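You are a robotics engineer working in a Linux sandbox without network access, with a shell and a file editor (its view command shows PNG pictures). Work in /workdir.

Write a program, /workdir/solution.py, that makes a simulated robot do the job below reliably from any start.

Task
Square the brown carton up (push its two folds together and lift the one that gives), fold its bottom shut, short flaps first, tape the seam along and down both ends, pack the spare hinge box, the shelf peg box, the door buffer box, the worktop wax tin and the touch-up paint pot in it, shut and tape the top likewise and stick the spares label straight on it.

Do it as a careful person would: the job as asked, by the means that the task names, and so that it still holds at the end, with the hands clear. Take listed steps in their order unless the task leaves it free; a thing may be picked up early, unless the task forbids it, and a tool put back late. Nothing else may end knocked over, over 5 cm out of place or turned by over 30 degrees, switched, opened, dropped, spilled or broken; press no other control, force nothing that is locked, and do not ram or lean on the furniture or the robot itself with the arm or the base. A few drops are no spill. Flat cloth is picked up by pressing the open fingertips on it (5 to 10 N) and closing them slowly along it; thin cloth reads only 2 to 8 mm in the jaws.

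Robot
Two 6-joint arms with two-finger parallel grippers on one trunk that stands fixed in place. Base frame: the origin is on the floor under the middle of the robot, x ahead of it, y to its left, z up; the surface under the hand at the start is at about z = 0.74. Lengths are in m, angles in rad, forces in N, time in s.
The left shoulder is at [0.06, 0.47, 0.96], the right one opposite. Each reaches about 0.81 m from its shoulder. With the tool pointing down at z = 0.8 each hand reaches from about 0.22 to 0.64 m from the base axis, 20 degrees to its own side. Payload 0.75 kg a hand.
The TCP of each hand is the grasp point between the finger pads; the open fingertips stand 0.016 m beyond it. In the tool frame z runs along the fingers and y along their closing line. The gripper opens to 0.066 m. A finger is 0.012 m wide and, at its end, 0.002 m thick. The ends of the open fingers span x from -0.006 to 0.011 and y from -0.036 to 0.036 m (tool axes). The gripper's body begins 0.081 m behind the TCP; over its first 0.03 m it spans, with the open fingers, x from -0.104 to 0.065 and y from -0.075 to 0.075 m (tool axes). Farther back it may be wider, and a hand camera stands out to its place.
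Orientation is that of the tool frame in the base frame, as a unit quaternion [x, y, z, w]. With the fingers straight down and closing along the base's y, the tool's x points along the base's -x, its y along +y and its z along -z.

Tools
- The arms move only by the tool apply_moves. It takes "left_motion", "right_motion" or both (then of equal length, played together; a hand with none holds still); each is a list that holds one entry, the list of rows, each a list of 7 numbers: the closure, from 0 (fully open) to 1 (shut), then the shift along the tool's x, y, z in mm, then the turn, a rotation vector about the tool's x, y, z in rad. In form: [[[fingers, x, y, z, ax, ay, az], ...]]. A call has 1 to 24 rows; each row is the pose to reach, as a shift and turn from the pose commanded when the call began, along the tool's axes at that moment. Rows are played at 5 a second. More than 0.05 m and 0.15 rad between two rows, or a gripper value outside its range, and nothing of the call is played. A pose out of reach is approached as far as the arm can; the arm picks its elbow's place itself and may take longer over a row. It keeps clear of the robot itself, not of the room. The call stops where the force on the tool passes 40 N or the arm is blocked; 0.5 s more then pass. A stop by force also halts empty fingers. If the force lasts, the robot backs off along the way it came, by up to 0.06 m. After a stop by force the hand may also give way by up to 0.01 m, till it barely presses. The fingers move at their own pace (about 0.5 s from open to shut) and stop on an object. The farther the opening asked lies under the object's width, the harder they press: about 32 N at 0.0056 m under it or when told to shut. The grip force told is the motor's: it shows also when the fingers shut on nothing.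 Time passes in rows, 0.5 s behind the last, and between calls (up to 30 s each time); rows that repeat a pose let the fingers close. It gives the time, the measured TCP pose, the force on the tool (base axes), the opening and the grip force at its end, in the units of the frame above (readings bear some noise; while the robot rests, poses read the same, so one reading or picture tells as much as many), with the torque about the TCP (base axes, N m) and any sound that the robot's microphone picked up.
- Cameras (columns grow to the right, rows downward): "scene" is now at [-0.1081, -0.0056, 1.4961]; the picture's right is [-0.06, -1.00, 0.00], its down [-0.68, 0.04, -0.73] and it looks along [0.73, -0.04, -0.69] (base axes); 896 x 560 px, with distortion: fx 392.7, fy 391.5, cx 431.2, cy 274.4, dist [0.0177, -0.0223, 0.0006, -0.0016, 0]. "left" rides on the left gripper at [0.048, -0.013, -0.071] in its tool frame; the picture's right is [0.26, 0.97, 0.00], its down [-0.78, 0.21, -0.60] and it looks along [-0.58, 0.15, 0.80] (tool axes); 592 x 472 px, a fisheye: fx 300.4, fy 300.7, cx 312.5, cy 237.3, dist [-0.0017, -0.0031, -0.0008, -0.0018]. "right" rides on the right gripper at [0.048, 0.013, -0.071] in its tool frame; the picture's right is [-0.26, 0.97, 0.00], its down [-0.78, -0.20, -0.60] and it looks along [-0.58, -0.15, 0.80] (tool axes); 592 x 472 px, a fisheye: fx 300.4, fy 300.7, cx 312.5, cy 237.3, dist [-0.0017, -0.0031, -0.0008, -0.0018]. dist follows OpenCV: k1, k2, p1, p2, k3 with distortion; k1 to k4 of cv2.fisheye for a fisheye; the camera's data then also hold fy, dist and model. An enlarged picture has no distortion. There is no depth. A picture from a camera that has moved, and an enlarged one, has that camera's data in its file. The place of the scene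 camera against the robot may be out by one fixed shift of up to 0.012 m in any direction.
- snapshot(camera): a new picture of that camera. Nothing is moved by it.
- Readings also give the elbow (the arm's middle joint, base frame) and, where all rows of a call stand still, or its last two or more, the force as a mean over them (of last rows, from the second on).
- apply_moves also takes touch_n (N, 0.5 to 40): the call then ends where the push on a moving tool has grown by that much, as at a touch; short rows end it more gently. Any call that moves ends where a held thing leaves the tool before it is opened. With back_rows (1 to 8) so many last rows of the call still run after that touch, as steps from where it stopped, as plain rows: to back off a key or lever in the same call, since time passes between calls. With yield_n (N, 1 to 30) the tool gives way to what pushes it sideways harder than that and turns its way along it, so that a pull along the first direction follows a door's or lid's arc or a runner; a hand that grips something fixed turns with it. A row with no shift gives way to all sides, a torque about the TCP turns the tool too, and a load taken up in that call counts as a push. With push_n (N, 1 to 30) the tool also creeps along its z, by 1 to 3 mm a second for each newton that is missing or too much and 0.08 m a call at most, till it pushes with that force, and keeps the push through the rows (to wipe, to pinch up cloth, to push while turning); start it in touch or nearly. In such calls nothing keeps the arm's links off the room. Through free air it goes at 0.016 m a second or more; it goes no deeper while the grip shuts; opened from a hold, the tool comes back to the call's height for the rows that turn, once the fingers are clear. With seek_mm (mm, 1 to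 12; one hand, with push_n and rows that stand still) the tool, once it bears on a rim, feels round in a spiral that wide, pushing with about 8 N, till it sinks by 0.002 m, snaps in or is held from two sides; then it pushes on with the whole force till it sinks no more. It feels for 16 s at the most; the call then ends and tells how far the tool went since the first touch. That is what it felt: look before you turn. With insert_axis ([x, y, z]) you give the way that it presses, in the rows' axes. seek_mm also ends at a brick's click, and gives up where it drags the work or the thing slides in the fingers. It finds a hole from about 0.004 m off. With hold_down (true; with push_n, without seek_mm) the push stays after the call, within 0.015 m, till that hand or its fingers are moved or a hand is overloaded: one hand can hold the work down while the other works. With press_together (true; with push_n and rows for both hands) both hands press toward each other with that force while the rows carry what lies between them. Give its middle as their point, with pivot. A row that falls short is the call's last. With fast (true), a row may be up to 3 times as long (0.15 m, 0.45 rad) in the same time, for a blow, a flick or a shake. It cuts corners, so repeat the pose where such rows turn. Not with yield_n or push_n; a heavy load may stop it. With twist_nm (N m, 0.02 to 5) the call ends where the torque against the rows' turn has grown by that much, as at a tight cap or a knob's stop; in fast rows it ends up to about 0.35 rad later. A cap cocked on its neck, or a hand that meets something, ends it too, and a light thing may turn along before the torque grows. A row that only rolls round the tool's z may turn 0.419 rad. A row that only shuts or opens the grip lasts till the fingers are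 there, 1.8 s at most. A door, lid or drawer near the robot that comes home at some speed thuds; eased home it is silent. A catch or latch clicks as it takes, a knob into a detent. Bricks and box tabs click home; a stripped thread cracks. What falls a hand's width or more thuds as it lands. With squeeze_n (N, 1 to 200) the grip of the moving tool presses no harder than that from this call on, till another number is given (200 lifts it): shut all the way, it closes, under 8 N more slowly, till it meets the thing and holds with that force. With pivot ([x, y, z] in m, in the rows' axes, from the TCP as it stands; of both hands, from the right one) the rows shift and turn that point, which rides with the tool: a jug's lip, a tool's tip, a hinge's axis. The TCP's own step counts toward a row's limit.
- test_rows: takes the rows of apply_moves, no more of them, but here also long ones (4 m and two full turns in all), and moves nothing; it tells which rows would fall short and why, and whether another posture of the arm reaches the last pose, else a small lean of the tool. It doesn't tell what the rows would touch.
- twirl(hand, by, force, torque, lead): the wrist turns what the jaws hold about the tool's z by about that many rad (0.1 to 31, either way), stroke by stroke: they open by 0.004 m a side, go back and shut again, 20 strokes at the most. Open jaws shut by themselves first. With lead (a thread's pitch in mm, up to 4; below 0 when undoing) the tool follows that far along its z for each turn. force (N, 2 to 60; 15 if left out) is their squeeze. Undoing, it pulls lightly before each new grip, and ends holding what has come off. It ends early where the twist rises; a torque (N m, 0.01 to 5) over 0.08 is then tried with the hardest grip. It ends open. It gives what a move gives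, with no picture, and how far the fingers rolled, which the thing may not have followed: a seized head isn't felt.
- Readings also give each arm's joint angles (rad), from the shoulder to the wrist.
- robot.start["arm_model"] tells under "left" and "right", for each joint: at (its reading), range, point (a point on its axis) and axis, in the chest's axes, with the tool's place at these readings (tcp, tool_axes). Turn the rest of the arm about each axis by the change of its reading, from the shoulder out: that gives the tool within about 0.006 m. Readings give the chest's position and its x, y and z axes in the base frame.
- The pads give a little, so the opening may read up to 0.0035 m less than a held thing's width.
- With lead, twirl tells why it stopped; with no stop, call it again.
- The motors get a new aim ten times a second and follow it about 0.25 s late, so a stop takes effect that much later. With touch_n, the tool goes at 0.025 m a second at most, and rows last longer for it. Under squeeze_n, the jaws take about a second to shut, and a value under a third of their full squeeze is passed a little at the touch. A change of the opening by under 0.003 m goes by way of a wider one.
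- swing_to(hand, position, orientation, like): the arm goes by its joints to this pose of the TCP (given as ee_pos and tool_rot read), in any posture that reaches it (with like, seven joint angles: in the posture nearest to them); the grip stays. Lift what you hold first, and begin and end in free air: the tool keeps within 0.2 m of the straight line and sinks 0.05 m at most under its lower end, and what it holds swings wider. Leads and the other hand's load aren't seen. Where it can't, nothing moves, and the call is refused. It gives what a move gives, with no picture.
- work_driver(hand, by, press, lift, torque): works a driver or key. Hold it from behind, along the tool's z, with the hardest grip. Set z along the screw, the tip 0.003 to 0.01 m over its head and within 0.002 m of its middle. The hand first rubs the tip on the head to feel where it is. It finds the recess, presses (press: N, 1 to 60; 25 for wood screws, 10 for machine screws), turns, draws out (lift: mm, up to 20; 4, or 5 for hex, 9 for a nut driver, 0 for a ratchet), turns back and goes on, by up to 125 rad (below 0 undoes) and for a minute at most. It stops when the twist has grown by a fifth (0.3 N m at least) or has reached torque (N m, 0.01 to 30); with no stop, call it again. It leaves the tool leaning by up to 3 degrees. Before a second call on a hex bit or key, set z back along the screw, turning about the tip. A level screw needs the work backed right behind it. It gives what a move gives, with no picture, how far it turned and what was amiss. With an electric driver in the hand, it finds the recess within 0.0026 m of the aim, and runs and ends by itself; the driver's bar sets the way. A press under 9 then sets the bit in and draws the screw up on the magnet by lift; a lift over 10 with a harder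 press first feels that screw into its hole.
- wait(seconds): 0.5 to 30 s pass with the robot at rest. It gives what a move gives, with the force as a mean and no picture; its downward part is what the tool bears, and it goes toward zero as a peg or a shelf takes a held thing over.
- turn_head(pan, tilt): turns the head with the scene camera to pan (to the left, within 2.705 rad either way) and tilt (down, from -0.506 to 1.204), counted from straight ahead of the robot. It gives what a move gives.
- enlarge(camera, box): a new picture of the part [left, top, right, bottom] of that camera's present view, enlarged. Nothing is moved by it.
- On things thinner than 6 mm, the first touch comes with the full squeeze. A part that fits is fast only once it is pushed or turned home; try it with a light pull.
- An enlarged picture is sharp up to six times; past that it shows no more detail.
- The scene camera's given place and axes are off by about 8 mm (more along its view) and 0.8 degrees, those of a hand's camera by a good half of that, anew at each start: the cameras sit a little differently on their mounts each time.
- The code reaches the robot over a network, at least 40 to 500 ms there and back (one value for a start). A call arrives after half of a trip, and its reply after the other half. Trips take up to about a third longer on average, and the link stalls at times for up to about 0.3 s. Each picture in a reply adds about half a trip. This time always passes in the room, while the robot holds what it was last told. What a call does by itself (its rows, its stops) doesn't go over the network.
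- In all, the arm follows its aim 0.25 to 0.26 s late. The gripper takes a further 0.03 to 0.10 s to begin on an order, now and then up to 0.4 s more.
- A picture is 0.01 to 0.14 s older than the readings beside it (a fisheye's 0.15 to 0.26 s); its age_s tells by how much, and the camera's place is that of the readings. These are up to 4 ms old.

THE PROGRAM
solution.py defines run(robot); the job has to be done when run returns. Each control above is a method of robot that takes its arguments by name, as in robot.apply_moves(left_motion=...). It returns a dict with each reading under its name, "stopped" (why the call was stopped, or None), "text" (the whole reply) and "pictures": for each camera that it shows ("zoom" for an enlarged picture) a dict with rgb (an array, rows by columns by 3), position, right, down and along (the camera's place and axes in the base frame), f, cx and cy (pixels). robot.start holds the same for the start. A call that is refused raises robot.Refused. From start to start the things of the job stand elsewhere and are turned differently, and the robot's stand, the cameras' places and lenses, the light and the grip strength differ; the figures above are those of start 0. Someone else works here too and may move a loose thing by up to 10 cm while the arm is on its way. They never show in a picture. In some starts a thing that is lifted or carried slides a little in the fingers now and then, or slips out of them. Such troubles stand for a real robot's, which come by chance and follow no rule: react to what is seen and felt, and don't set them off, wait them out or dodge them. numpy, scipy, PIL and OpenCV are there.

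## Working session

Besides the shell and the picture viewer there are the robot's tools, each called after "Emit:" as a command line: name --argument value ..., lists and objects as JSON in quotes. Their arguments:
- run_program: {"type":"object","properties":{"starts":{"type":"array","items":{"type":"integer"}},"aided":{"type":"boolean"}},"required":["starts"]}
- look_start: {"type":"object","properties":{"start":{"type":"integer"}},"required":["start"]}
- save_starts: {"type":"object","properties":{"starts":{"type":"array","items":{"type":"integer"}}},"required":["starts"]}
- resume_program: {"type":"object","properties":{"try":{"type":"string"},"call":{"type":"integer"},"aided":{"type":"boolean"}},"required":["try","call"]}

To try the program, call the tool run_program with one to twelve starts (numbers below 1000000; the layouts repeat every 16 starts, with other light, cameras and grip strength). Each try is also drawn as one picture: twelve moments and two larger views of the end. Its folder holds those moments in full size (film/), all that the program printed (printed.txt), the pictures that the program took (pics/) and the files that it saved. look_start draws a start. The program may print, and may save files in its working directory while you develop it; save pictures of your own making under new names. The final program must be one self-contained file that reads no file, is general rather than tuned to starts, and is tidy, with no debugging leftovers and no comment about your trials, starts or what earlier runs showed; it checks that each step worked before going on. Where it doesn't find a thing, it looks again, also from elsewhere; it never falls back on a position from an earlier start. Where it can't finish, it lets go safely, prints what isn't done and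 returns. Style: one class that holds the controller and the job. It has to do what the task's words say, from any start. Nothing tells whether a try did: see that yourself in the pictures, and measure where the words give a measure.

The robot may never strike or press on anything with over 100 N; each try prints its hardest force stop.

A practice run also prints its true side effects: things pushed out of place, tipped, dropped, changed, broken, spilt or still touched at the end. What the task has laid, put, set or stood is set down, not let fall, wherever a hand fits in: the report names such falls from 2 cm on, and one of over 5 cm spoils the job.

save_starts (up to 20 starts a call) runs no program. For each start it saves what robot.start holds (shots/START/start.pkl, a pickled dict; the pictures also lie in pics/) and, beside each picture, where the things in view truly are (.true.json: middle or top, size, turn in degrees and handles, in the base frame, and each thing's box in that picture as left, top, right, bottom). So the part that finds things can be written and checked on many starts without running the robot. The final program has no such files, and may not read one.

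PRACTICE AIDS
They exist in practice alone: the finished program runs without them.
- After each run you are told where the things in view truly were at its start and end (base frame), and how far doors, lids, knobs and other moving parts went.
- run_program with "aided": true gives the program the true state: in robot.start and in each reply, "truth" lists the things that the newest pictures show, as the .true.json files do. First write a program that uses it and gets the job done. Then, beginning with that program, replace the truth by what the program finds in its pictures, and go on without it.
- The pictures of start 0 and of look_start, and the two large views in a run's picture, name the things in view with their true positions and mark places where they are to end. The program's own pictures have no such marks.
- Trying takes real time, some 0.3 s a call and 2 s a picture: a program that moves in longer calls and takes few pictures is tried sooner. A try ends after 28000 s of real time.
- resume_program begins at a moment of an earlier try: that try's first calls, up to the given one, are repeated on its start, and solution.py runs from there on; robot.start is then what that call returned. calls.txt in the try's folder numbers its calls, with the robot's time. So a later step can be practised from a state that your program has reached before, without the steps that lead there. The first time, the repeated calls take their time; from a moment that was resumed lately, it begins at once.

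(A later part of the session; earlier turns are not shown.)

```bash
cd /workdir; cat src/20_vision.py
```

```text
# ---- pictures ----

def view_of(picture):
    eye = pose(picture["position"], np.transpose([picture["right"], picture["down"], picture["along"]]))
    return SimpleNamespace(eye=eye, f=picture["f"], centre=np.array([picture["cx"], picture["cy"]]),
                           size=np.array(picture["rgb"].shape[1::-1]))


def project(view, points):
    local = (points - view.eye[:3, 3]) @ view.eye[:3, :3]
    return local[..., :2] / local[..., 2:] * view.f + view.centre


def sight(view, pixels, z):
    """Where the rays through pixels meet the level plane at z."""
    plane = (np.asarray(pixels, float) - view.centre) / view.f
    rays = np.concatenate([plane, np.ones_like(plane[..., :1])], axis=-1) @ view.eye[:3, :3].T
    return view.eye[:3, 3] + rays * (z - view.eye[2, 3]) / rays[..., 2:]


def pixels_per_metre(view, point):
    return view.f / ((point - view.eye[:3, 3]) @ view.eye[:3, 2])


def sample(image, pixels):
    """The values of an image at pixels; zero outside it."""
    cols, rows = np.moveaxis(np.round(pixels).astype(int), -1, 0)
    inside = (cols >= 0) & (rows >= 0) & (cols < image.shape[1]) & (rows < image.shape[0])
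    values = image[rows * inside, cols * inside]
    return values * (inside if image.ndim == 2 else inside[..., None])


def tones(rgb):
    """Logarithms of red over green, of blue over green and of green."""
    light = np.log(cv2.GaussianBlur(rgb.astype(np.float32), (0, 0), 1.0) + 6)
    return np.dstack([light[..., 0] - light[..., 1], light[..., 2] - light[..., 1], light[..., 1]])


def coloured(view, colour):
    """The pixels of a colour, told by their tone against that of the table."""
    return COLOURS[colour](*np.moveaxis(view.tones, -1, 0))


def blobs(mask, join, least):
    """The pixels of each patch of a mask with more than least of them, largest first; join bridges print."""
    mask = cv2.morphologyEx(mask.astype(np.uint8), cv2.MORPH_OPEN, np.ones((2, 2), np.uint8), anchor=(1, 1))
    size = int(join) + 1
    _, labels = cv2.connectedComponents(cv2.dilate(mask, np.ones((size, size), np.uint8)))
    counts = np.bincount(labels[mask > 0], minlength=1)
    return [np.argwhere((labels == k) & (mask > 0))[:, ::-1] - 0.5 for k in np.argsort(-counts) if counts[k] > least]


def with_print(view, pixels, scale):
    """The pixels of a coloured thing with its white stripes and its shaded rim."""
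    apart = np.ones(view.size[::-1], np.uint8)
    apart[tuple(pixels.astype(int).T[::-1])] = 0
    apart = cv2.distanceTransform(apart, cv2.DIST_L2, 3) / scale
    rim = (apart < 0.001) & (np.hypot(view.tones[..., 0], view.tones[..., 1]) > 0.25)
    return np.argwhere(rim | (apart < 0.005) & coloured(view, "white"))[:, ::-1]


def with_band(view, pixels, middle):
    """The pixels of a coloured lid with the dark print on the paper band under it."""
    down = np.diff(project(view, np.array([middle, middle - 0.045 * Z])), axis=0)
    hull = cv2.convexHull(np.vstack([pixels, pixels + down]).astype(np.int32))
    under = cv2.fillConvexPoly(np.zeros(view.size[::-1], np.uint8), hull, 1) > 0
    stroke = np.ones((int(0.004 * pixels_per_metre(view, middle)) | 1,) * 2)
    ink = cv2.morphologyEx(view.tones[..., 2], cv2.MORPH_BLACKHAT, stroke) > 0.2
    return np.vstack([pixels, np.argwhere(ink & under)[:, ::-1]])


def extent(pixels):
    """How far a set of pixels reaches in each direction of the compass."""
    return (pixels @ COMPASS).max(axis=-2)


def block(size):
    return np.array(list(product((-0.5, 0.5), repeat=3))) * size


def drum(diameter, height, count=36):
    rim = np.array([heading(a) for a in np.linspace(0, 2 * np.pi, count, endpoint=False)]) * diameter / 2
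    return np.vstack([rim - height / 2 * Z, rim + height / 2 * Z])


def fit_outline(sights, starts, doubt):
    """The pose, within doubt of one of the starts, at which convex parts have the outlines seen, and the misfit.

    A sight is a view, the pose of whatever carries the thing, and the pixels and the corners of one part.
    """
    sights = [(view, T, extent(pixels) + 0.5, corners) for view, T, pixels, corners in sights]

    def misses(x, start):
        S = start @ nudge(x * doubt)
        return np.concatenate([(extent(project(view, put(T @ S, corners))) - wanted) * 1000
                               / pixels_per_metre(view, (T @ S)[:3, 3]) for view, T, wanted, corners in sights] + [x])

    fits = [(least_squares(misses, np.zeros(6), loss="cauchy", args=(start,), max_nfev=40), start) for start in starts]
    best, start = min(fits, key=lambda pair: pair[0].cost)
    return start @ nudge(best.x * doubt), np.percentile(np.abs(best.fun[:-6]), 70) / 1000


def outline(view, points, margin=0.0):
    """The mask of a convex solid, grown by a margin in metres."""
    hull = cv2.convexHull(project(view, points).astype(np.int32))
    mask = cv2.fillConvexPoly(np.zeros(view.size[::-1], np.uint8), hull, 1)
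    return cv2.polylines(mask, [hull], True, 1, int(2 * margin * pixels_per_metre(view, points[0])) + 1) > 0


def still_there(view, colour, points):
    """Whether a colour fills what shows of the outline of a solid, and keeps within it."""
    mask = cv2.morphologyEx(coloured(view, colour).astype(np.uint8), cv2.MORPH_OPEN, np.ones((3, 3))) > 0
    inside, around = outline(view, points), outline(view, points, 0.02) & ~outline(view, points, 0.004)
    missing = 0.4 * (inside & ~view.hidden).sum() - (inside & mask).sum()
    return max(missing, (around & mask).sum()) < 0.04 * inside.sum()


def edge_field(view, blur):
    """Nearness to an edge, faint or strong, as harmonics of the edge's direction."""
    if not view.fields:
        light = np.log(cv2.GaussianBlur(view.rgb.astype(np.float32), (0, 0), 1.1) + 10)
        slope = cv2.Sobel(light, -1, 1, 0) + 1j * cv2.Sobel(light, -1, 0, 1)
        twice = (slope ** 2).sum(axis=-1).astype(np.complex64)
        power = np.abs(twice) + 1e-9
        twice /= power
        weight = power / (cv2.dilate(power, np.ones((5, 5))) + 12 * np.median(power)) * ~view.hidden
        view.fields[0] = np.dstack([twice.real, twice.imag, (twice ** 2).real, (twice ** 2).imag]) * weight[..., None]
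    if blur not in view.fields:
        view.fields[blur] = cv2.GaussianBlur(view.fields[0], (0, 0), blur)
    return view.fields[blur]


def edge_support(view, lines, blur=1.0):
    """For short lines in the room (..., 2, 3), how well each lies on an edge of the picture: about 0 to 1."""
    ends = project(view, lines)
    across = (ends[..., 1, :] - ends[..., 0, :]) @ [1j, -1]
    twice = (across / (np.abs(across) + 1e-9)) ** 2
    field = sample(edge_field(view, blur), ends.mean(axis=-2))
    return (field[..., 0] * twice.real + field[..., 1] * twice.imag
            + field[..., 2] * (twice ** 2).real + field[..., 3] * (twice ** 2).imag) * 0.6


def fit_edges(view, model, start, spread, tries=1500):
    """The parameters, within spread of start, that lay the lines of model best on the picture's edges.

    model turns rows of parameters into lines; many guesses are bred against ever sharper edges.
    """
    rng, start, spread = np.random.default_rng(1), np.asarray(start, float), np.asarray(spread, float)
    ends = project(view, model(np.vstack([start, start + 0.01 * np.diag(spread)])))
    across = (ends[0, :, 1] - ends[0, :, 0]) @ [[0, 1], [-1, 0]]
    moves = ((ends[1:] - ends[0]).mean(axis=2) * across).sum(axis=-1) / (np.linalg.norm(across, axis=-1) + 1e-9) * 100
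    stiffness = moves @ moves.T / moves.shape[1]
    guesses = np.vstack([np.zeros_like(start), rng.uniform(-1, 1, (tries, len(start)))])
    widest = np.sqrt(np.linalg.eigvalsh(stiffness).max())
    for blur in (b for b in (11, 8, 8, 5.6, 5.6, 4, 4, 2.8, 2.8, 2, 2, 1.4, 1.4, 1, 1, 1, 1) if b < max(widest / 4, 3)):
        scores = np.concatenate([edge_support(view, model(start + spread * part), blur).mean(axis=1)
                                 for part in np.array_split(guesses, len(guesses) // 500 + 1)])
        best = guesses[np.argsort(-scores)[:max(8, len(guesses) // 30)]]
        shape = np.linalg.cholesky(np.linalg.inv(stiffness / blur ** 2 + 9 * np.eye(len(start))))
        strides = rng.normal(size=(len(best), 20, len(start))) * rng.uniform(0.1, 1, (len(best), 20, 1))
        guesses = np.vstack([best, np.clip(best[:, None] + strides @ shape.T, -1, 1).reshape(-1, len(start))])
    return start + spread * best[0], scores.max()


def dashes(edges, length=0.012):
    """Edges cut into short lines."""
    cuts = [np.linspace(a, b, int(np.linalg.norm(np.subtract(b, a)) / length) + 2) for a, b in edges]
    return np.concatenate([np.stack([c[:-1], c[1:]], axis=1) for c in cuts])


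def rims(faces):
    return dashes([edge for face in faces for edge in zip(face, np.roll(face, 1, axis=0))])


def unhidden(view, points, faces):
    """Which points the camera sees past some parallelograms."""
    eye = view.eye[:3, 3]
    frames = np.stack([faces[:, 1] - faces[:, 0], faces[:, 3] - faces[:, 0], faces[:, 0] - eye], axis=-1)
    u, v, depth = np.einsum("fij,pj->ifp", np.linalg.pinv(frames), points - eye)
    return ~((depth > 1.002) & (u > 0) & (u < depth) & (v > 0) & (v < depth)).any(axis=0)


def finger_marks(view, T, gap):
    """The fingertips that show as dark wedges near where they should: their places on the tool and in the picture."""
    dark = (np.clip((-view.tones[..., 2] - 0.35) / 0.4, 0, 1) * (np.abs(view.tones[..., 0] + 0.12) < 0.33))
    scale = pixels_per_metre(view, T[:3, 3])
    reach, slack, fingers = int(0.035 * scale), int(0.005 * scale), []
    for side in (1, -1):
        shape = (FINGER + gap / 2 * Y) * [1, side, 1]
        corners = project(view, put(T, shape))
        end = corners[:4].mean(axis=0)
        r = int(min(0.02 * scale, 0.8 * np.linalg.norm(corners[4:].mean(axis=0) - end)))
        wedge, disc = np.zeros((2, 2 * r + 1, 2 * r + 1), np.uint8)
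        cv2.fillConvexPoly(wedge, cv2.convexHull(((corners - end + r) * 16).astype(np.int32)), 1, shift=4)
        weight = (cv2.circle(disc, (r, r), r, 1, -1) * cv2.dilate(wedge, np.ones((21, 21)))).astype(np.float32)
        patch = cv2.getRectSubPix(dark.astype(np.float32), (2 * (r + reach) + 1,) * 2, end.tolist())
        misfit = 1 + cv2.matchTemplate(patch, weight * (1 - 2 * wedge.astype(np.float32)), cv2.TM_CCORR) / (weight * wedge).sum()
        fingers.append((shape[:4].mean(axis=0), end, misfit))
    both = sum(np.minimum(ndimage.minimum_filter(misfit, slack), 0.35) + 0.01 * misfit for _, _, misfit in fingers)
    near = np.zeros(both.shape, bool)
    near[np.unravel_index(both.argmin(), both.shape)] = True
    near = ndimage.maximum_filter(near, 2 * slack)
    return [(point, end + ndimage.minimum_position(misfit, near)[::-1] - reach)
            for point, end, misfit in fingers if misfit[near].min() < 0.2]


def fit_errors(sightings, touches):
    """The errors of both arms' joints and of the camera's place, from fingertips seen and touches on the table."""
    doubt = np.r_[np.full(12, 0.03), np.full(3, 0.01), np.full(3, 0.012)]

    def misses(errors):
        back, out = inverse(nudge(errors[12:], WORK)), []
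        for k, q, view, point, pixel in sightings:
            place = put(back @ forward(HANDS[k], q + errors[6 * k:6 * k + 6]), point)
            out += list((project(view, place) - pixel) / pixels_per_metre(view, place))
        out += [2 * (finger_ends(forward(HANDS[k], q + errors[6 * k:6 * k + 6]))[:, 2].min() - TABLE) for k, q in touches]
        return np.r_[np.divide(out, 0.0007), errors / doubt]

    errors = np.zeros(18)
    for loss in ("soft_l1", "cauchy"):
        fit = least_squares(misses, errors, x_scale=doubt, loss=loss, ftol=1e-4)
        errors = fit.x
    return errors, 0.0007 * np.median(np.abs(fit.fun[:-18]))


# ---- the carton ----

def carton_faces(upper, lower):
    """The outer and inner faces of the walls, then of the upper and the lower flaps, each far, left, near, right.

    A corner is (a, b, height), and lies in the plan at the complex place a + b exp(i angle between the walls).
    """
    faces = []
    for end, bends in ((0, [0] * 4), (1, upper), (-1, lower)):
        for side, bend in enumerate(bends):
            long, way = side % 2, 1 if side < 2 else -1
            run, out = np.array([[1, 0, 0], [1j * way, 0, 0]] if long else [[0, 1, 0], [0, -1j * way, 0]])
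            middle = way * (WIDTH * Y if long else LENGTH * X)
            run = run * ((LENGTH if long else WIDTH) - 0.003 * abs(end))
            if end:
                root = middle + end * HINGE[long] * Z
                rise = FLAP * (end * np.cos(bend) * Z - np.sin(bend) * out)
                out = np.cos(bend) * out + end * np.sin(bend) * Z
            else:
                root, rise = middle - HINGE[long] * Z, 2 * HINGE[long] * Z
            face = np.array([root - run, root + run, root + run + rise, root - run + rise])
            faces += [face + BOARD * out, face]
    return np.array(faces)


def carton_points(points, rows, height):
    """Model points in the room for each row (x, y, yaw, angle); with no height of its middle, the carton lies."""
    x, y, yaw, angle = np.reshape(np.transpose(rows), (4, -1) + (1,) * (points.ndim - 1))
    plan, z = points[..., 0] + points[..., 1] * np.exp(1j * angle), points[..., 2].real
    if height is None:
        plan = plan + WIDTH * np.exp(1j * angle)
        plan, z, height = plan.real + 1j * z, plan.imag, TABLE + BOARD
    plan = plan * np.exp(1j * yaw)
    return np.stack(np.broadcast_arrays(plan.real + x, plan.imag + y, z + height), axis=-1)


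def carton_lines(view, faces, row, height, lines=None):
    """The edges of the faces, or only some lines on them, that the camera can see."""
    lines, solid = rims(faces) if lines is None else lines, carton_points(faces, [row], height)[0]
    return lines[unhidden(view, carton_points(lines, [row], height)[0].mean(axis=1), solid)]


def fit_carton(view, faces, row, height, spread):
    """Where the carton is, within spread of row, and how well its edges that no arm hides fit there."""
    tries = int(np.clip(np.prod(1 + np.array(spread) / [0.008, 0.008, 0.06, 0.12]) * 2, 600, 20000))
    for stride, spread, tries in ((4, spread, tries), (1, np.minimum(spread, [0.005, 0.005, 0.04, 0.06]), 300)):
        lines = carton_lines(view, faces, row, height)[::stride]
        row, _ = fit_edges(view, lambda rows: carton_points(lines, rows, height), row, spread, tries)
    return row, edge_fit(view, carton_points(lines, [row], height)[0])


def flap_lines(view, carton, row, k, bend):
    """What the camera would see of an upper flap's three free edges at some bend."""
    faces = carton_faces(np.where(np.arange(4) == k, bend, carton.upper), carton.lower)
    lines = dashes([face[ends] for face in faces[8 + 2 * k:10 + 2 * k] for ends in ([1, 2], [2, 3], [3, 0])])
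    return carton_points(carton_lines(view, faces, row, carton.height, lines), [row], carton.height)[0]


def fit_short_flap(view, carton, row, k, bends):
    """The best of some bends. A creased flap may stand anywhere; if its edges do not show, it hangs inside its wall."""

    def evidence(bend):
        lines = flap_lines(view, carton, row, k, bend)
        return (edge_support(view, lines[sample(~view.hidden, project(view, lines.mean(axis=1)))], 2) - 0.08).sum()

    creased = carton.upper[k] > rad(80)
    bend = max(rad(np.arange(-8, 135, 1.5)) if creased else bends, key=evidence)
    return rad(160) if creased and evidence(bend) < 1 else bend


def fit_long_flap(view, carton, row, k, bends):
    """The best of some bends, by the edges that do not fall on others. A shut flap that shows none is still shut."""
    rest = np.delete(carton_faces(carton.upper, carton.lower)[:16], [8 + 2 * k, 9 + 2 * k], axis=0)
    others = project(view, carton_points(carton_lines(view, rest, row, carton.height), [row], carton.height)[0])
    taken = cv2.polylines(np.zeros(view.size[::-1], np.uint8), others.round().astype(np.int32), False, 1,
                          int(0.009 * pixels_per_metre(view, [*row[:2], carton.height]))) > 0

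    def fit(bend):
        lines = flap_lines(view, carton, row, k, bend)
        return edge_fit(view, lines[~sample(taken, project(view, lines)).all(axis=1)], 30, 2)

    bend = max(bends, key=fit)
    return carton.upper[k] if carton.upper[k] > rad(80) and fit(bend) < 0.17 else bend


def edge_fit(view, lines, least=30, blur=1):
    """The mean support of the lines that no arm hides; few lines count for less."""
    free = sample(~view.hidden, project(view, lines.mean(axis=1)))
    return edge_support(view, lines[free], blur).sum() / max(free.sum(), least)
```

```bash
cd /workdir; cat src/60_carton.py
```

```text
    # ---- seeing the carton ----

    def frame(self):
        """The carton's middle on the table, and the level directions along and across it."""
        x, y, yaw, _ = self.carton.row
        return np.array([x, y, TABLE]), heading(yaw), heading(yaw + np.pi / 2)

    def faces(self):
        return carton_faces(self.carton.upper, self.carton.lower)

    def solid(self):
        return carton_points(self.faces(), [self.carton.row], self.carton.height)[0]

    def note_carton(self):
        """Enter the carton's body, its contents and its upper flaps among the things to keep clear of."""
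        solid, level = self.solid(), flat([0, 0, 0], self.carton.row[2])
        body = put(inverse(level), (solid if self.carton.height is None else solid[np.r_[:8, 16:24]]).reshape(-1, 3))
        self.things["carton"] = (along(level, (body.min(axis=0) + body.max(axis=0)) / 2), np.ptp(body, axis=0) / 2)
        self.things.update({name: (self.berth(name), GOODS[name][1] / 2) for name in self.packed})
        for name, face in zip(FLAPS, solid[8:16:2]):
            self.things.pop(name, None)
            if self.carton.height is not None:
                run, rise = face[1] - face[0], face[3] - face[0]
                self.things[name] = (tool(face.mean(axis=0), run, rise), np.array([0.002, FLAP / 2, np.linalg.norm(run) / 2]))

    def see_carton(self, shifted=0.012, turned_by=4, sheared=0, bent=(0, 0, 0, 0), least=0.2):
        """Fit the carton and its upper flaps anew, within so much of where they are thought to be; gives the view."""
        points = self.solid().reshape(-1, 3)
        middle = (points.min(axis=0) + points.max(axis=0)) / 2
        view = self.look(middle, 0.25 + shifted)
        spread = [shifted, shifted, rad(turned_by), rad(sheared) + 1e-4]
        row, fit = fit_carton(view, self.faces(), self.carton.row, self.carton.height, spread)
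        if self.carton.height is None and row[3] < rad(12):
            row, fit = fit_carton(view, self.faces(), [*row[:3], FLAT], None, [0.012, 0.012, 0.05, 1e-4])
            row[3] = FLAT
        if any(bent):
            for k in np.flatnonzero(bent):
                bends = self.carton.upper[k] + rad(np.arange(-bent[k], bent[k] + 1, 1.5))
                bends = bends[(bends > rad(-75)) & (bends < rad(110))]
                self.carton.upper[k] = (fit_long_flap if k % 2 else fit_short_flap)(view, self.carton, row, k, bends)
            row, fit = fit_carton(view, self.faces(), row, self.carton.height, np.minimum(spread, [0.008, 0.008, 0.05, 0.07]))
        if fit < least:
            raise Trouble("the carton is not as it should be")
        self.carton.row = row
        self.note_carton()
        return view

    def find_carton(self, bent=(0, 0, 0, 0)):
        """With the hands away, look for the carton where it should be and, if it is not plainly there, all round."""
        self.note_carton()
        self.park()
        carton = self.carton
        loose = max(*carton.upper, *carton.lower) < rad(70) or carton.row[3] < rad(78)
        with suppress(Trouble):
            return self.see_carton(0.03, 10, 12 if loose else 4, bent, least=0.28)
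        view = self.look([*carton.row[:2], TABLE + 0.08], 0.42)
        angles = carton.row[3:] if not loose else rad([45, 68, 91, 114] if carton.height else [2, 24, 46, 68])
        fits = [fit_carton(view, self.faces(), [*carton.row[:3], angle], carton.height, [0.12, 0.12, rad(40), rad(12 if loose else 4)])
                for angle in angles]
        before, carton.row = carton.row, max(fits, key=lambda fit: fit[1])[0]
        try:
            return self.see_carton(0.012, 4, 6, bent)
        except Trouble:
            carton.row = before
            raise

    def find_folded_carton(self):
        """Find the carton after its long flaps have been folded: they lie flat if tape holds them, and else spring up."""
        self.park()
        view = self.look(self.top(), 0.28)
        tape = coloured(view, "tape") & outline(view, self.lid(), 0.04)
        for k in (LEFT, RIGHT):
            self.expect(k, 90 if tape.sum() > (0.055 * pixels_per_metre(view, self.top())) ** 2 else SPRUNG)
        return self.find_carton()

    # ---- moving the carton ----

    def together(self, paths, push):
        """The hands meet the carton at the second poses of their paths, take it along and leave it for the last."""
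        if not paths:
            raise Trouble("the carton is out of reach")
        for hand, path in paths.items():
            self.travel(hand, path)
        self.see_carton(0.006, 2)
        push = {hand: np.broadcast_to(push[hand], (len(path) - 2, 3)) for hand, path in paths.items()}
        self.move({hand: path[1] for hand, path in paths.items()}, step=0.005)
        self.move({hand: path[1:-1] for hand, path in paths.items()}, step=0.012, turn=0.06, push=push)
        self.move({hand: path[-2:] for hand, path in paths.items()}, step=0.01)

    def pinch(self, frames, spins, turns, dips, force):
        """Press the long walls between the hands, and take the point between them through frames, spinning it.

        Open jaws that face their wall keep it from turning; a hand that has to come at a slant presses with shut ones.
        """
        paths, push, moving = {}, {}, ("carton", *FLAPS, *HANDS, *self.packed)
        for hand, side in zip(HANDS, (1, -1)):
            choices, wall = [], side * (WIDTH + BOARD) * Y
            for turn, dip, roll in product(turns, dips, (1, -1)):
                way = heading(side * rad(turn - 90))
                T = tip(wall, way, roll * np.cross(Z, way))
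                path = [F @ turned(turned(T, np.cross(Z, way), rad(dip) * np.cos(spin) ** 3, wall), Y, spin, wall)
                        for F, spin in zip(frames, spins)]
                choices.append([shift(path[0], side * 0.03 * frames[0][:3, 1])] + path + [shift(path[-1], side * 0.03 * frames[-1][:3, 1])])
            try:
                paths[hand], self.closure[hand] = self.choose(hand, choices[:2 * len(dips)], 0, moving, near=0.012), 0.0
            except NoRoom:
                if len(turns) == 1:
                    raise
                paths[hand], self.closure[hand] = self.choose(hand, choices, 1, moving, near=0.012), 1.0
            push[hand] = [-side * force * F[:3, 1] for F in frames]
        self.together(paths, push)

    def slide(self, place, yaw, within=0.012):
        """Slide the standing carton to a place."""
        for _ in range(4):
            z = max(self.carton.height - 0.025, UPRIGHT + 0.005)
            here, goal = flat([*self.carton.row[:2], z], self.carton.row[2]), flat([*place[:2], z], yaw)
            if steps(here, goal, within, 6 * within) == 1:
                return
            self.pinch([between(here, goal, t) for t in np.linspace(0, 1, 5)], np.zeros(5), (0, 25, 45), (25, 35, 45), 5)
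            self.carton.row[:3] = *place[:2], yaw
            self.find_carton()
        raise Trouble("the carton does not follow the hands")

    def turn_over(self):
        """Lift the carton between the hands, turn it end over end and stand it on its taped bottom."""
        middle, yaw = self.frame()[0], self.carton.row[2]
        heights = [INVERTED - 0.028, *[0.935] * 9, UPRIGHT + 0.04, UPRIGHT + 0.027]
        frames, spins = [flat([*middle[:2], z], yaw) for z in heights], np.r_[0, np.linspace(0, np.pi, 9), np.pi, np.pi]
        try:
            self.pinch(frames, spins, (0,), (18, 26), 11)
        except NoRoom:
            self.pinch(frames, -spins, (0,), (18, 26), 11)
        self.carton.height, self.carton.row[3] = UPRIGHT, np.pi - self.carton.row[3]
        self.carton.upper, self.carton.lower = self.carton.lower, self.carton.upper
        self.find_carton((10, 10, 10, 10))

    # ---- squaring it up ----

    def stopping_paths(self, middle, yaw):
        """For a lying carton there, the choices for the hand that stops its left fold."""
        a, b = heading(yaw), heading(yaw + np.pi / 2)
        stops = []
        for turn, dip, roll in product((0, 15, 30), (50, 53), (1, -1)):
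            way = heading(yaw + rad(turn))
            T = resting(tip(middle - 0.14 * a - 0.035 * b, dipped(way, dip), roll * way), TABLE, 0)
            stops.append([shift(T, 0.04 * Z), T, shift(T, 0.016 * a)])
        return stops

    def pressing_paths(self, middle, yaw, angle):
        """The choices for the hand that pushes the right fold toward the left one and lifts it.

        A flat fold gives only if it is pushed between its two layers. Later the fingers steepen, to keep the tube from tipping.
        """
        a, b = heading(yaw), heading(yaw + np.pi / 2)
        turns, under = np.linspace(angle, rad(96), 12), 0.002 if angle == FLAT else 0.012
        folds = [middle + (LENGTH + 0.173 * np.cos(t)) * a - 0.035 * b + (BOARD + 0.166 * np.sin(t) - under) * Z for t in turns]
        arcs = [[resting(tip(fold, dipped(way, np.interp(t, rad([20, 65]), [dip, 78])), roll * way), fold[2], 0) for fold, t in zip(folds, turns)]
                for way, dip, roll in product((-a, -heading(yaw - rad(20))), (58, 66), (1, -1))]
        return [[shift(arc[0], 0.016 * a + 0.04 * Z), shift(arc[0], 0.016 * a - 0.008 * Z)] + arc for arc in arcs]

    def raising_paths(self, middle, yaw, angle):
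        """The choices for taking the lying tube by a short flap and standing it on end; hung by the left one, it opens further."""
        a, b = heading(yaw), heading(yaw + np.pi / 2)
        wall = np.array([np.cos(angle), 0, np.sin(angle)])
        lying = pose(middle + BOARD * Z, np.column_stack([a, b, Z]))
        f, n = heading(WORK_YAW), heading(WORK_YAW + np.pi / 2)
        standing = pose(WORK + WIDTH * n + (INVERTED - TABLE) * Z, np.column_stack([-f, -Z, -n]))
        lying, standing = along(lying, WIDTH * wall), along(standing, WIDTH * wall)
        roof, balls = (pose(WIDTH * wall), np.array([LENGTH, INVERTED - TABLE, BOARD / 2])), hand_balls(0.55)
        grips = [(-1, up, slant) for slant, up in product((42, 50, 58), (0.05, 0.035, 0.02))]
        grips += [(1, up, slant) for slant, up in product((42, 50), (0, -0.012, -0.025))]
        paths = []
        for (side, up, slant), roll, swing in product(grips, (-1, 1), (0.4, 0, -0.4)):
            fingers = np.cos(rad(slant)) * Y - np.sin(rad(slant)) * wall
            grip = tool([side * (LENGTH + BOARD / 2), -0.115, 0] + up * wall, fingers, roll * np.cross(Y, wall))
            clear = shift(grip, 0.03 * wall - 0.04 * Y)
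            if all((box_distance(*roof, put(between(grip, clear, t), balls[:, :3])) > balls[:, 3]).all() for t in (0, 0.3, 0.6)):
                way, end = [lying, shift(lying, 0.03 * Z)], turned(standing, Z, rad(12) * (side < 0), WORK + WIDTH * n + LENGTH * f)
                for t, z in zip(np.linspace(0, 1, 7)[1:], (0.9, 0.92, 0.925, 0.925, 0.92, 0.895)):
                    T = between(lying, end, t)
                    way.append(shift(turned(T, Z, swing * np.sin(np.pi * t), T[:3, 3]), (z - T[2, 3]) * Z))
                paths.append([lying @ clear] + [T @ grip for T in way + [end]] + [end @ clear])
        return paths

    def rate_site(self, middle, yaw):
        """How well the flat carton could be squared up there."""
        sheet = put(flat(middle, yaw), np.mgrid[-0.12:0.291:0.041, -0.135:0.136:0.045, 0.01:1].reshape(3, -1).T)
        if min(box_distance(*box, sheet).min() for name, box in self.things.items() if name != "carton") < 0.008:
            return -1.0
        if sheet[:, 0].min() < self.edge:
            return -1.0
        worst = 1.0
        for hand, closure, paths in (("left", 1, self.stopping_paths(middle, yaw)), ("right", 1, self.pressing_paths(middle, yaw, FLAT)),
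                                     ("right", 0.55, self.raising_paths(middle, yaw, rad(39)))):
            best = -1.0
            for path in paths:
                best = max(best, self.rate(hand, path, closure, ("carton", *HANDS), 0.012))
                if best >= worst:
                    break
            worst = min(worst, best)
            if worst < 0.3:
                break
        return worst

    def best_site(self):
        """The best place for squaring the carton up, and its rating; sites straight before the robot come first."""
        sites = product(np.arange(0.39, 0.53, 0.01), np.arange(-0.21, -0.03, 0.02), (-99, -92, -85, -78, -71))
        best, most = None, 0.3
        for x, y, yaw in sorted(sites, key=lambda site: np.linalg.norm(np.subtract(site, (0.46, -0.13, -81)) / (1, 1.5, 400))):
            score = self.rate_site(np.array([x, y, TABLE]), rad(yaw))
            if score > most + 0.02:
                best, most = flat([x, y, TABLE], rad(yaw)), score
            if most > 0.92:
                break
        if best is None:
            raise Trouble("there is no room to open the carton")
        return best, most

    def lay_ready(self):
        """Slide the flat carton to where both hands can work on it."""
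        goal, score = self.best_site()
        for count in range(5):
            here = flat(self.frame()[0], self.carton.row[2])
            if self.rate_site(here[:3, 3], yaw_of(here)) > score * (0.9 - 0.12 * count):
                return
            paths = {}
            for hand, x, z, side in (("left", -0.09, 0.0085, 1), ("right", 0.125, 0.013, -1)):
                touches = [resting(tip([x, 0, 0], dipped(heading(way), dip), roll * heading(way + np.pi / 2)), z, 0)
                           for dip, way, roll in product((75, 60, 45, 35), rad([60 - 35 * side, 90 - 35 * side]), (1, -1))]
                with suppress(Trouble):
                    paths[hand] = self.choose(hand, [[shift(here @ T, 0.04 * Z), here @ T, goal @ T, shift(goal @ T, 0.04 * Z)]
                                                     for T in touches], 1, ("carton", *HANDS), near=0.012)
            self.closure.update(left=1.0, right=1.0)
            self.together(paths, {hand: -7 * Z for hand in paths})
            self.carton.row[:3] = *goal[:2, 3], yaw_of(goal)
            self.find_carton()

    def push_folds(self):
        """Push the two folds together and lift the right one, till the tube is square."""
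        (middle, a, _), (yaw, angle), paths = self.frame(), self.carton.row[2:], {}
        for hand, choices in (("left", self.stopping_paths(middle, yaw)), ("right", self.pressing_paths(middle, yaw, angle))):
            paths[hand] = self.choose(hand, choices, 1, ("carton", *HANDS), near=0.012)
            self.closure[hand] = 1.0
            self.travel(hand, paths[hand])
        self.see_carton(0.006, 2, 3)
        for hand in HANDS if angle == FLAT else ["left"]:
            T = resting(paths[hand][1], TABLE, 0)
            self.touch_table(hand, T)
            paths[hand] = [shift(P, np.clip(self.at(hand)[2, 3] - T[2, 3], -0.006, 0.004) * Z) for P in paths[hand]]
        paths["right"][1] = shift(paths["right"][1], 0.008 * Z)
        self.move({hand: [path[1], between(*path[1:3], 0.5)] for hand, path in paths.items()}, step=0.004, push={"left": -2 * Z})
        stop, arc = paths["left"][2], [shift(T, -self.lag("right")[2] * Z) for T in paths["right"][2:]]
        self.move({"left": stop, "right": arc[0]}, step=0.004, push={"left": -2 * Z})
        if angle == FLAT:
            self.move({"left": stop, "right": arc[0]}, push={"left": 9 * a - 9 * Z, "right": -9 * a})
            stop, arc = shift(stop, self.lag("left") @ a * a), [shift(T, self.lag("right") @ a * a) for T in arc]
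        softness = max(GIVE @ (levers(hand, self.q[hand], put(self.aim[hand], TIP * Z)) @ a) ** 2 for hand in HANDS)
        forces = np.interp(np.linspace(angle, rad(96), 12), rad([20, 33, 48, 65]), [min(23, FARTHEST_LEAD / softness), 18, 11, 6])
        for part, step in ((slice(1, 4), 0.003), (slice(4, 12), 0.006)):
            self.move({"left": ([stop] * 12)[part], "right": arc[part]}, step=step,
                      push={"left": np.outer(forces[part], a) - 9 * Z, "right": np.outer(forces[part], -a)})
        self.move({"left": [stop] * 3, "right": arc[-3:-8:-2]}, step=0.01, push={"left": -3 * Z})
        self.move({"left": paths["left"][1::-1], "right": [shift(arc[-7], 0.045 * a), shift(arc[-7], 0.06 * a + 0.04 * Z)]}, step=0.01)
        self.carton.row[3] = rad(42)
        self.find_carton()
        if self.carton.row[3] < rad(32):
            raise Trouble("the carton has not opened far enough")

    def stand_up(self):
        """Take the tube by a flap and stand it on its top."""
        angle = self.carton.row[3] + rad(6)
        path = self.choose("right", self.raising_paths(self.frame()[0], *self.carton.row[2:]), 0.55, ("carton",), near=0.012)
        self.closure["right"] = 0.55
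        self.travel("right", path)
        self.see_carton(0.006, 2, 3)
        self.go("right", path[1], step=0.01)
        self.grip(1, "right")
        self.see_carton(0.006, 2, 5)
        if self.gap("right") < 0.0008:
            raise Trouble("the flap is not in the jaws")
        self.go("right", path[2:-2], step=0.02, turn=0.07)
        self.go("right", path[-2], step=0.005)
        wanted = WORK + WIDTH * (heading(WORK_YAW + np.pi / 2) - heading(WORK_YAW + angle))
        self.carton.row, self.carton.height = np.array([*wanted[:2], WORK_YAW, angle]), INVERTED
        self.grip(0.55, "right")
        self.go("right", path[-1], step=0.012)
        self.find_carton()
```

```bash
cd /workdir; cat src/70_flaps.py; cat /tmp/c.py; cat dev/st.py; cat dev/fake.py; cat dev/ed.py; ls /tmp/*.py
```

```text
    # ---- the flaps ----

    def hinge(self, k):
        """The middle of an upper flap's hinge, the way along it and the level way into the carton."""
        middle, f, n = self.frame()
        e, way = heading(self.carton.row[2] + self.carton.row[3]), 1 if k < 2 else -1
        root = middle + way * (WIDTH * e if k % 2 else LENGTH * f) + (self.carton.height + HINGE[k % 2] - TABLE) * Z
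        return (root, f, -way * n) if k % 2 else (root, e, -way * np.cross(e, Z))

    def on_flap(self, k, run, bend, r, off=0.0):
        """A point off a flap's outer face, run along its hinge and r from it, at a bend in degrees."""
        root, way, inward = self.hinge(k)
        return root + run * way + r * dipped(inward, bend - 90) - (off + BOARD) * dipped(inward, bend)

    def bend(self, k):
        return np.degrees(self.carton.upper[k])

    def expect(self, k, bend):
        self.carton.upper[k] = rad(bend)
        self.note_carton()

    def hold_carton(self, k=LEFT):
        """The left hand keeps the carton in place: it bears on the edge of a flap, or grips the left one if that is spread."""
        spread = self.bend(LEFT) < -20
        k = LEFT if spread else k
        _, _, inward = self.hinge(k)
        if spread:
            holds = [tool(self.on_flap(k, 0, bend, FLAP - 0.016, -BOARD / 2), dipped(inward, 90 + bend), roll * inward)
                     for bend, roll in product((self.bend(k) - 8, self.bend(k) - 16), (1, -1))]
            paths = [[along(T, [0, 0, -0.055]), T] for T in holds]
        else:
            run, turns = (0.05, [0]) if k == LEFT else (0.025, [25, 35, 45, 55])
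            edge = self.on_flap(k, run, self.bend(k), FLAP, -BOARD / 2)
            holds = [turned(tool(edge + 0.004 * inward + 0.01 * Z, dipped(inward, dip), roll * np.cross(Z, inward)), Z, rad(turn), edge)
                     for turn, (dip, roll) in product(turns, ((11, 1), (19, -1)))]
            paths = [[shift(T, 0.04 * Z), T] for T in holds]
        self.closure["left"] = 0.0 if k == LEFT else 1.0
        path = self.choose("left", paths, None, (FLAPS[k], "right"), near=0.01)
        self.travel("left", path)
        self.see_carton(0.006, 2)
        self.go("left", path[1], step=0.008)
        if spread:
            self.grip(1, "left")
            if self.gap("left") < 0.0008:
                raise Trouble("the flap is not in the jaws")
        else:
            self.bear("left", -10 * Z, 0.012)
        return path[0]

    def let_carton_go(self, clear):
        if self.bend(LEFT) < -20:
            self.grip(0, "left")
        self.go("left", clear, step=0.01)
        self.park()

    def square(self):
        """Push the near wall round, well past the right angle, till the tube stays square."""
        for _ in range(3):
            if self.carton.row[3] > rad(79):
                return
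            clear = self.hold_carton()
            (root, e, _), (_, f, n), yaw = self.hinge(NEAR), self.frame(), self.carton.row[2]
            corner = root + WIDTH * e - 0.015 * Z
            points = [corner - 0.13 * heading(yaw + t) - BOARD * heading(yaw + t - np.pi / 2)
                      for t in np.linspace(self.carton.row[3], rad(136), 7)]
            paths = [[tip(point, dipped(f, dip), roll * n) for point in [points[0] - 0.03 * f] + points]
                     for dip, roll in product((45, 55, 35), (1, -1))]
            path = self.choose("right", paths, 1, ("carton", *FLAPS))
            self.closure["right"] = 1.0
            self.travel("right", path)
            self.go("right", path[1:], step=0.01)
            self.go("right", path[-2::-1], step=0.02)
            self.carton.row[:2] += WIDTH * (e - heading(yaw + rad(82)))[:2]
            self.carton.row[3] = rad(82)
            self.note_carton()
            self.park("right")
            self.let_carton_go(clear)
            self.find_carton()
        if self.carton.row[3] < rad(75):
            raise Trouble("the carton is not square")

    def crease(self, k):
        """With the jaws astride a short wall, press its flap far down into the carton, so that it stays shut."""
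        (root, e, inward), (_, f, n) = self.hinge(k), self.frame()
        if k == NEAR:
            turns = np.linspace(min(self.carton.upper[k], rad(70)), rad(75), 7)
            arc = (0.066j - np.r_[0.04, np.full(7, 0.008)]) * np.exp(-1j * np.r_[turns[0], turns])
            fingers, margin, way_in = 0.55 * n - Z, 0.004, [*zip(arc.real, arc.imag), (0.055, 0.008), (0.055, -0.031)]
        else:
            fingers, margin, way_in = 0.45 * f + 0.55 * n - Z, 0.013, [(0.034, 0.1), (0.036, 0.05), (0.042, 0), (0.042, -0.031)]

        def place(x, z, gap, roll):
            """The tool with its inner fingertip x inward of the hinge and z above it."""
            return tip(root + 0.04 * e + x * inward + z * Z, fingers, roll * inward, -roll * gap / 2)

        paths = [[place(x, z, JAW, roll) for x, z in way_in] for roll in (1, -1)]
        path = self.choose("right", paths, 0, ("carton", FLAPS[k]), near=0.01)
        self.closure["right"] = 0.0
        self.travel("right", path)
        self.go("right", path[1:], step=0.009, push=[0 * Z] * (len(path) - 2) + [-7 * Z])
        nearest = 0.019 if self.bend(k) < 65 else 0.012
        for x in np.arange(nearest, way_in[-1][0] - 0.003, 0.01)[::-1]:
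            self.regrip("right", x + margin, place(x, -0.031, x + margin, 1 if path is paths[0] else -1), -10 * Z)
        self.regrip("right", JAW, path[-1])
        self.by("right", 0.125 * Z, step=0.015)
        self.expect(k, 87)

    def dragging_path(self, k, sense, bends, dips, way, roll):
        """The fingers lie over a flap's edge and draw it toward them: inward if sense is 1, outward if it is -1."""
        path = []
        for bend in bends:
            dip = np.interp(abs(bend), *dips)
            off = (sense - 1) * BOARD / 2
            if dip + sense * bend < 90:
                point = self.on_flap(k, 0, bend, FLAP - 0.004, -BOARD / 2) + 0.025 * dipped(way, dip) + 0.013 * dipped(way, dip - 90)
            else:
                point = self.on_flap(k, 0, bend, 0.06, off + sense * 0.002)
            path.append(tip(point, dipped(way, dip), roll * np.cross(Z, way)))
        return [shift(path[0], 0.04 * Z)] + path

    def drag_far_flap(self):
        clear, (_, f, _) = self.hold_carton(), self.frame()
        paths = [self.dragging_path(FAR, 1, np.linspace(self.bend(FAR), 100, 11), ([0, 20, 70], [low, low + 2, high]), f, roll)
                 for high, low, roll in product((88, 80), (45, 38, 30), (1, -1))]
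        path = self.choose("right", paths, 1, ("carton", FLAPS[FAR], FLAPS[NEAR]), near=0.01)
        self.closure["right"] = 1.0
        self.travel("right", path)
        self.go("right", path[1:], step=0.01)
        self.go("right", path[-2:-7:-1], step=0.015)
        self.back_off("right")
        self.expect(FAR, 45)
        self.let_carton_go(clear)

    def shut_short_flaps(self):
        """Fold the near flap and the far flap in, and crease them till they stay shut."""
        for k in (NEAR, FAR, NEAR):
            for _ in range(4):
                if self.bend(k) > 84.5:
                    break
                if k == FAR and self.bend(k) < 25:
                    self.drag_far_flap()
                elif k == NEAR and self.bend(k) < 45:
                    clear = self.hold_carton(FAR)
                    self.crease(k)
                    self.let_carton_go(clear)
                else:
                    self.crease(k)
                self.find_carton(np.where(np.arange(4) == k, 45, 10))
            if self.bend(k) <= 79:
                raise Trouble("a short flap stands too high")

    def top(self):
        """The middle of the shut carton's top."""
        return np.array([*self.carton.row[:2], self.carton.height + HINGE[1] + BOARD])

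    def lid(self):
        return put(flat(self.top(), self.carton.row[2]), block([2 * LENGTH, 2 * WIDTH, 0]))

    def shut_long_flaps(self):
        """Fold both long flaps in together, and leave the left fingertips across the seam to hold them."""
        (_, f, n), paths, taped = self.frame(), {}, self.bend(LEFT) > 85
        for hand, k, way, dips, closure in (("left", LEFT, -n, (26, 33, 33), 0), ("right", RIGHT, unit(n + 0.6 * f), (30, 45, 55), 1)):
            marks = [(self.bend(k), 0.035)] + [(t, 0.004) for t in [*np.linspace(self.bend(k), 0, 3), *range(15, 91, 15)]]
            choices = [[tip(self.on_flap(k, -0.05, t, 0.062, off), dipped(way, np.interp(t, (-45, 0, 90), dips)), roll * np.cross(Z, way))
                        for t, off in marks] for roll in (1, -1)]
            paths[hand] = self.choose(hand, choices, closure, ("carton", *FLAPS, *HANDS))
            self.closure[hand] = float(closure)
            self.travel(hand, paths[hand])
        self.see_carton(0.006, 2)
        push = {hand: [(t > 0) * (3 + t / 20) * dipped(inward, t) for t in (0, 0, 0, 15, 30, 45, 60, 75)]
                for hand, inward in zip(HANDS, (-n, n))}
        self.move({hand: path[1:7] for hand, path in paths.items()}, step=0.008, push={hand: push[hand][:6] for hand in HANDS})
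        if (self.lag("left") - self.lag("right")) @ n > 0.032:
            self.move({hand: path[0] for hand, path in paths.items()}, step=0.01)
            self.expect(NEAR, 75)
            self.expect(FAR, 75)
            raise Trouble("the short flaps are in the way")
        self.move({hand: path[7:9] for hand, path in paths.items()}, step=0.008, push={hand: push[hand][6:] for hand in HANDS})
        self.go("right", resting(paths["right"][-1], self.top()[2] - 0.002, 0), step=0.004, push=-8 * Z)
        self.go("left", resting(paths["left"][-1], self.top()[2] + 0.002), step=0.004, push=-4 * Z)
        self.carton.upper[:] = np.pi / 2
        before = self.top()
        self.see_carton(0.02, 6, 4)
        over = resting(shift(paths["left"][-1], self.top() - before - 0.033 * n), self.top()[2])
        self.go("left", shift(over, 0.002 * Z), step=0.005, push=-4 * Z)
        self.go("left", over, push=-16 * Z)
        self.by("right", 0.03 * Z + 0.03 * dipped(unit(-n - 0.6 * f), -55), step=0.01)
        self.park("right")
        self.see_carton(0.008, 3, 3, (0, 0, 0, 0 if taped else 40))
        if self.bend(RIGHT) < 78:
            raise Trouble("the long flaps have not stayed down")
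        self.expect(RIGHT, 90)

    def spread_long_flaps(self):
        """Bend both long flaps outward together, to make room for a hand."""
        if max(self.bend(LEFT), self.bend(RIGHT)) < -26:
            return
        _, f, n = self.frame()
        paths = {}
        for hand, k, ways in (("left", LEFT, [-n]), ("right", RIGHT, [unit(n + 0.3 * f), n])):
            choices = [self.dragging_path(k, -1, np.linspace(self.bend(k), -95, 11), ([0, 80], [dip, dip + 18]), way, roll)
                       for way, dip, roll in product(ways, (40, 33), (1, -1))]
            paths[hand] = self.choose(hand, choices, 1, (FLAPS[k], *HANDS), near=0.01)
            self.closure[hand] = 1.0
            self.travel(hand, paths[hand])
        self.see_carton(0.006, 2)
        self.move({hand: path[1:] for hand, path in paths.items()}, step=0.008)
        self.move({hand: path[-2:4:-1] + [shift(path[5], 0.06 * Z)] for hand, path in paths.items()}, step=0.012)
        self.expect(LEFT, -38)
        self.expect(RIGHT, -38)
        self.find_carton((10, 35, 10, 35))
        if max(self.bend(LEFT), self.bend(RIGHT)) > -26:
            raise Trouble("the long flaps have not stayed out")
import sys; sys.path.insert(0,'/workdir/dev')
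from st import *
B=hand_balls(0.67)
for run,n in ((32,933),(34,818),(41,787),(36,836)):
        p=packer(f'140_start{run}',n); p.now=p._now
        for skew in (0,8,12,16):
            o=f'{run} {skew}:'
            for m in [(x,z,pt,skew,a,b) for x,z,pt,_,a,b in TAPE_OFF[2:]]+[(-140,-25,30,skew,0,0),(-140,0,36,skew,0,0),(-125,20,30,skew,0,0)]:
                room,tr=follow('right',[p.aim['right']]+p.tape_path([m]),p.q['right']); P,R=arm_balls('right',tr[-1:],B)
                d=(np.linalg.norm(P-SHOULDER['right'],axis=-1)-R)
                o+=f" {m[:3]}{(d.min()*1000):.0f}".replace(', ',',')
            print(o)
import sys,glob,pickle; sys.path.insert(0,'/workdir/dev')
from dev import *
def load(run,n=None):
    st={}
    with open(glob.glob(f'/workdir/runs/{run}*/state.pkl')[0],'rb') as fh:
        while True:
            try: k,v=pickle.load(fh); st[k]=v
            except Exception: break
    return (lambda n: SimpleNamespace(**pickle.loads(st[n]))) if n is None else SimpleNamespace(**pickle.loads(st[n]))
def views(run):
    d=glob.glob(f'/workdir/runs/{run}*')[0]; out={}
    pics=[(json.load(open(j)),j[:-5]+'.png') for j in sorted(glob.glob(d+'/pics/*zoom.json'),key=lambda f:int(f.split('/')[-1].split('_')[0]))]; k=0
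    with open(d+'/views.pkl','rb') as fh:
        while True:
            try: v=pickle.load(fh)
            except Exception: break
            while abs(pics[k][0]['f']-v.f)>0.06 or abs(pics[k][0]['cx']-v.centre[0])>0.06 or abs(pics[k][0]['cy']-v.centre[1])>0.06: k+=1
            v.file=pics[k][1]; k+=1; out[v.n]=v
    return out
def fill(v):
    v.rgb=cv2.imread(v.file)[...,::-1].copy(); v.fields={}; v.tones=tones(v.rgb)-v.table
    solid=cv2.morphologyEx(coloured(v,"dark").astype(np.uint8),cv2.MORPH_OPEN,np.ones((9,9))); v.hidden=cv2.dilate(solid,np.ones((9,9)))>0
    return v
def packer(run,n):
    p=Packer.__new__(Packer); p.__dict__.update(vars(load(run,n))); return p
"""offline: a Dev whose arms are where they are aimed, for finding coding errors"""
import sys; sys.path.insert(0,'/workdir/dev')
from st import *
import dev
def fake(run,n,gap=None):
    p=Dev.__new__(Dev); p.__dict__.update(vars(load(run,n))); p.now=p._now; p.n=n
    p.call=lambda name,**k:{**p.now,'stopped':None,'text':''}
    p.joints=lambda h:p.q[h]; p.save=lambda:0
    if gap: p.gap=lambda h:gap(p,h)
    return p
import re,sys
def sub(fn,a,b,cnt=1):
    p='/workdir/src/'+fn+'.py'; s=open(p).read()
    assert s.count(a)>=1,('missing',a[:60])
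    assert cnt!=1 or s.count(a)==1,('many',a[:60])
    open(p,'w').write(s.replace(a,b))
def method(fn,name,new):
    p='/workdir/src/'+fn+'.py'; s=open(p).read()
    m=re.search(r'^(    |)def '+name+r'\(.*?(?=^\1def |^\1# ----|^class |\Z)',s,re.S|re.M); assert m,name
    tail='' if m.end()==len(s) else '\n' if m.group(1) else '\n\n'
    open(p,'w').write(s[:m.start()]+(new.strip('\n')+'\n'+tail if new.strip() else '')+s[m.end():])
/tmp/a.py
/tmp/b.py
/tmp/b1.py
/tmp/c.py
/tmp/cal.py
/tmp/d.py
/tmp/e.py
/tmp/e1.py
/tmp/e2.py
/tmp/e3.py
/tmp/ed.py
/tmp/f1.py
/tmp/ff.py
/tmp/fl.py
/tmp/fl2.py
/tmp/fl3.py
/tmp/fl4.py
/tmp/fl5.py
/tmp/fl6.py
/tmp/fl7.py
/tmp/g.py
/tmp/g2.py
/tmp/l.py
/tmp/leg.py
/tmp/m1.py
/tmp/m2.py
/tmp/m3.py
/tmp/m4.py
/tmp/sg.py
/tmp/sg2.py
/tmp/sg3.py
/tmp/sl.py
/tmp/sl2.py
/tmp/ss.py
/tmp/st.py
/tmp/sw.py
/tmp/sw2.py
/tmp/sw3.py
/tmp/t.py
/tmp/tp.py
/tmp/tq.py
/tmp/v3.py
```

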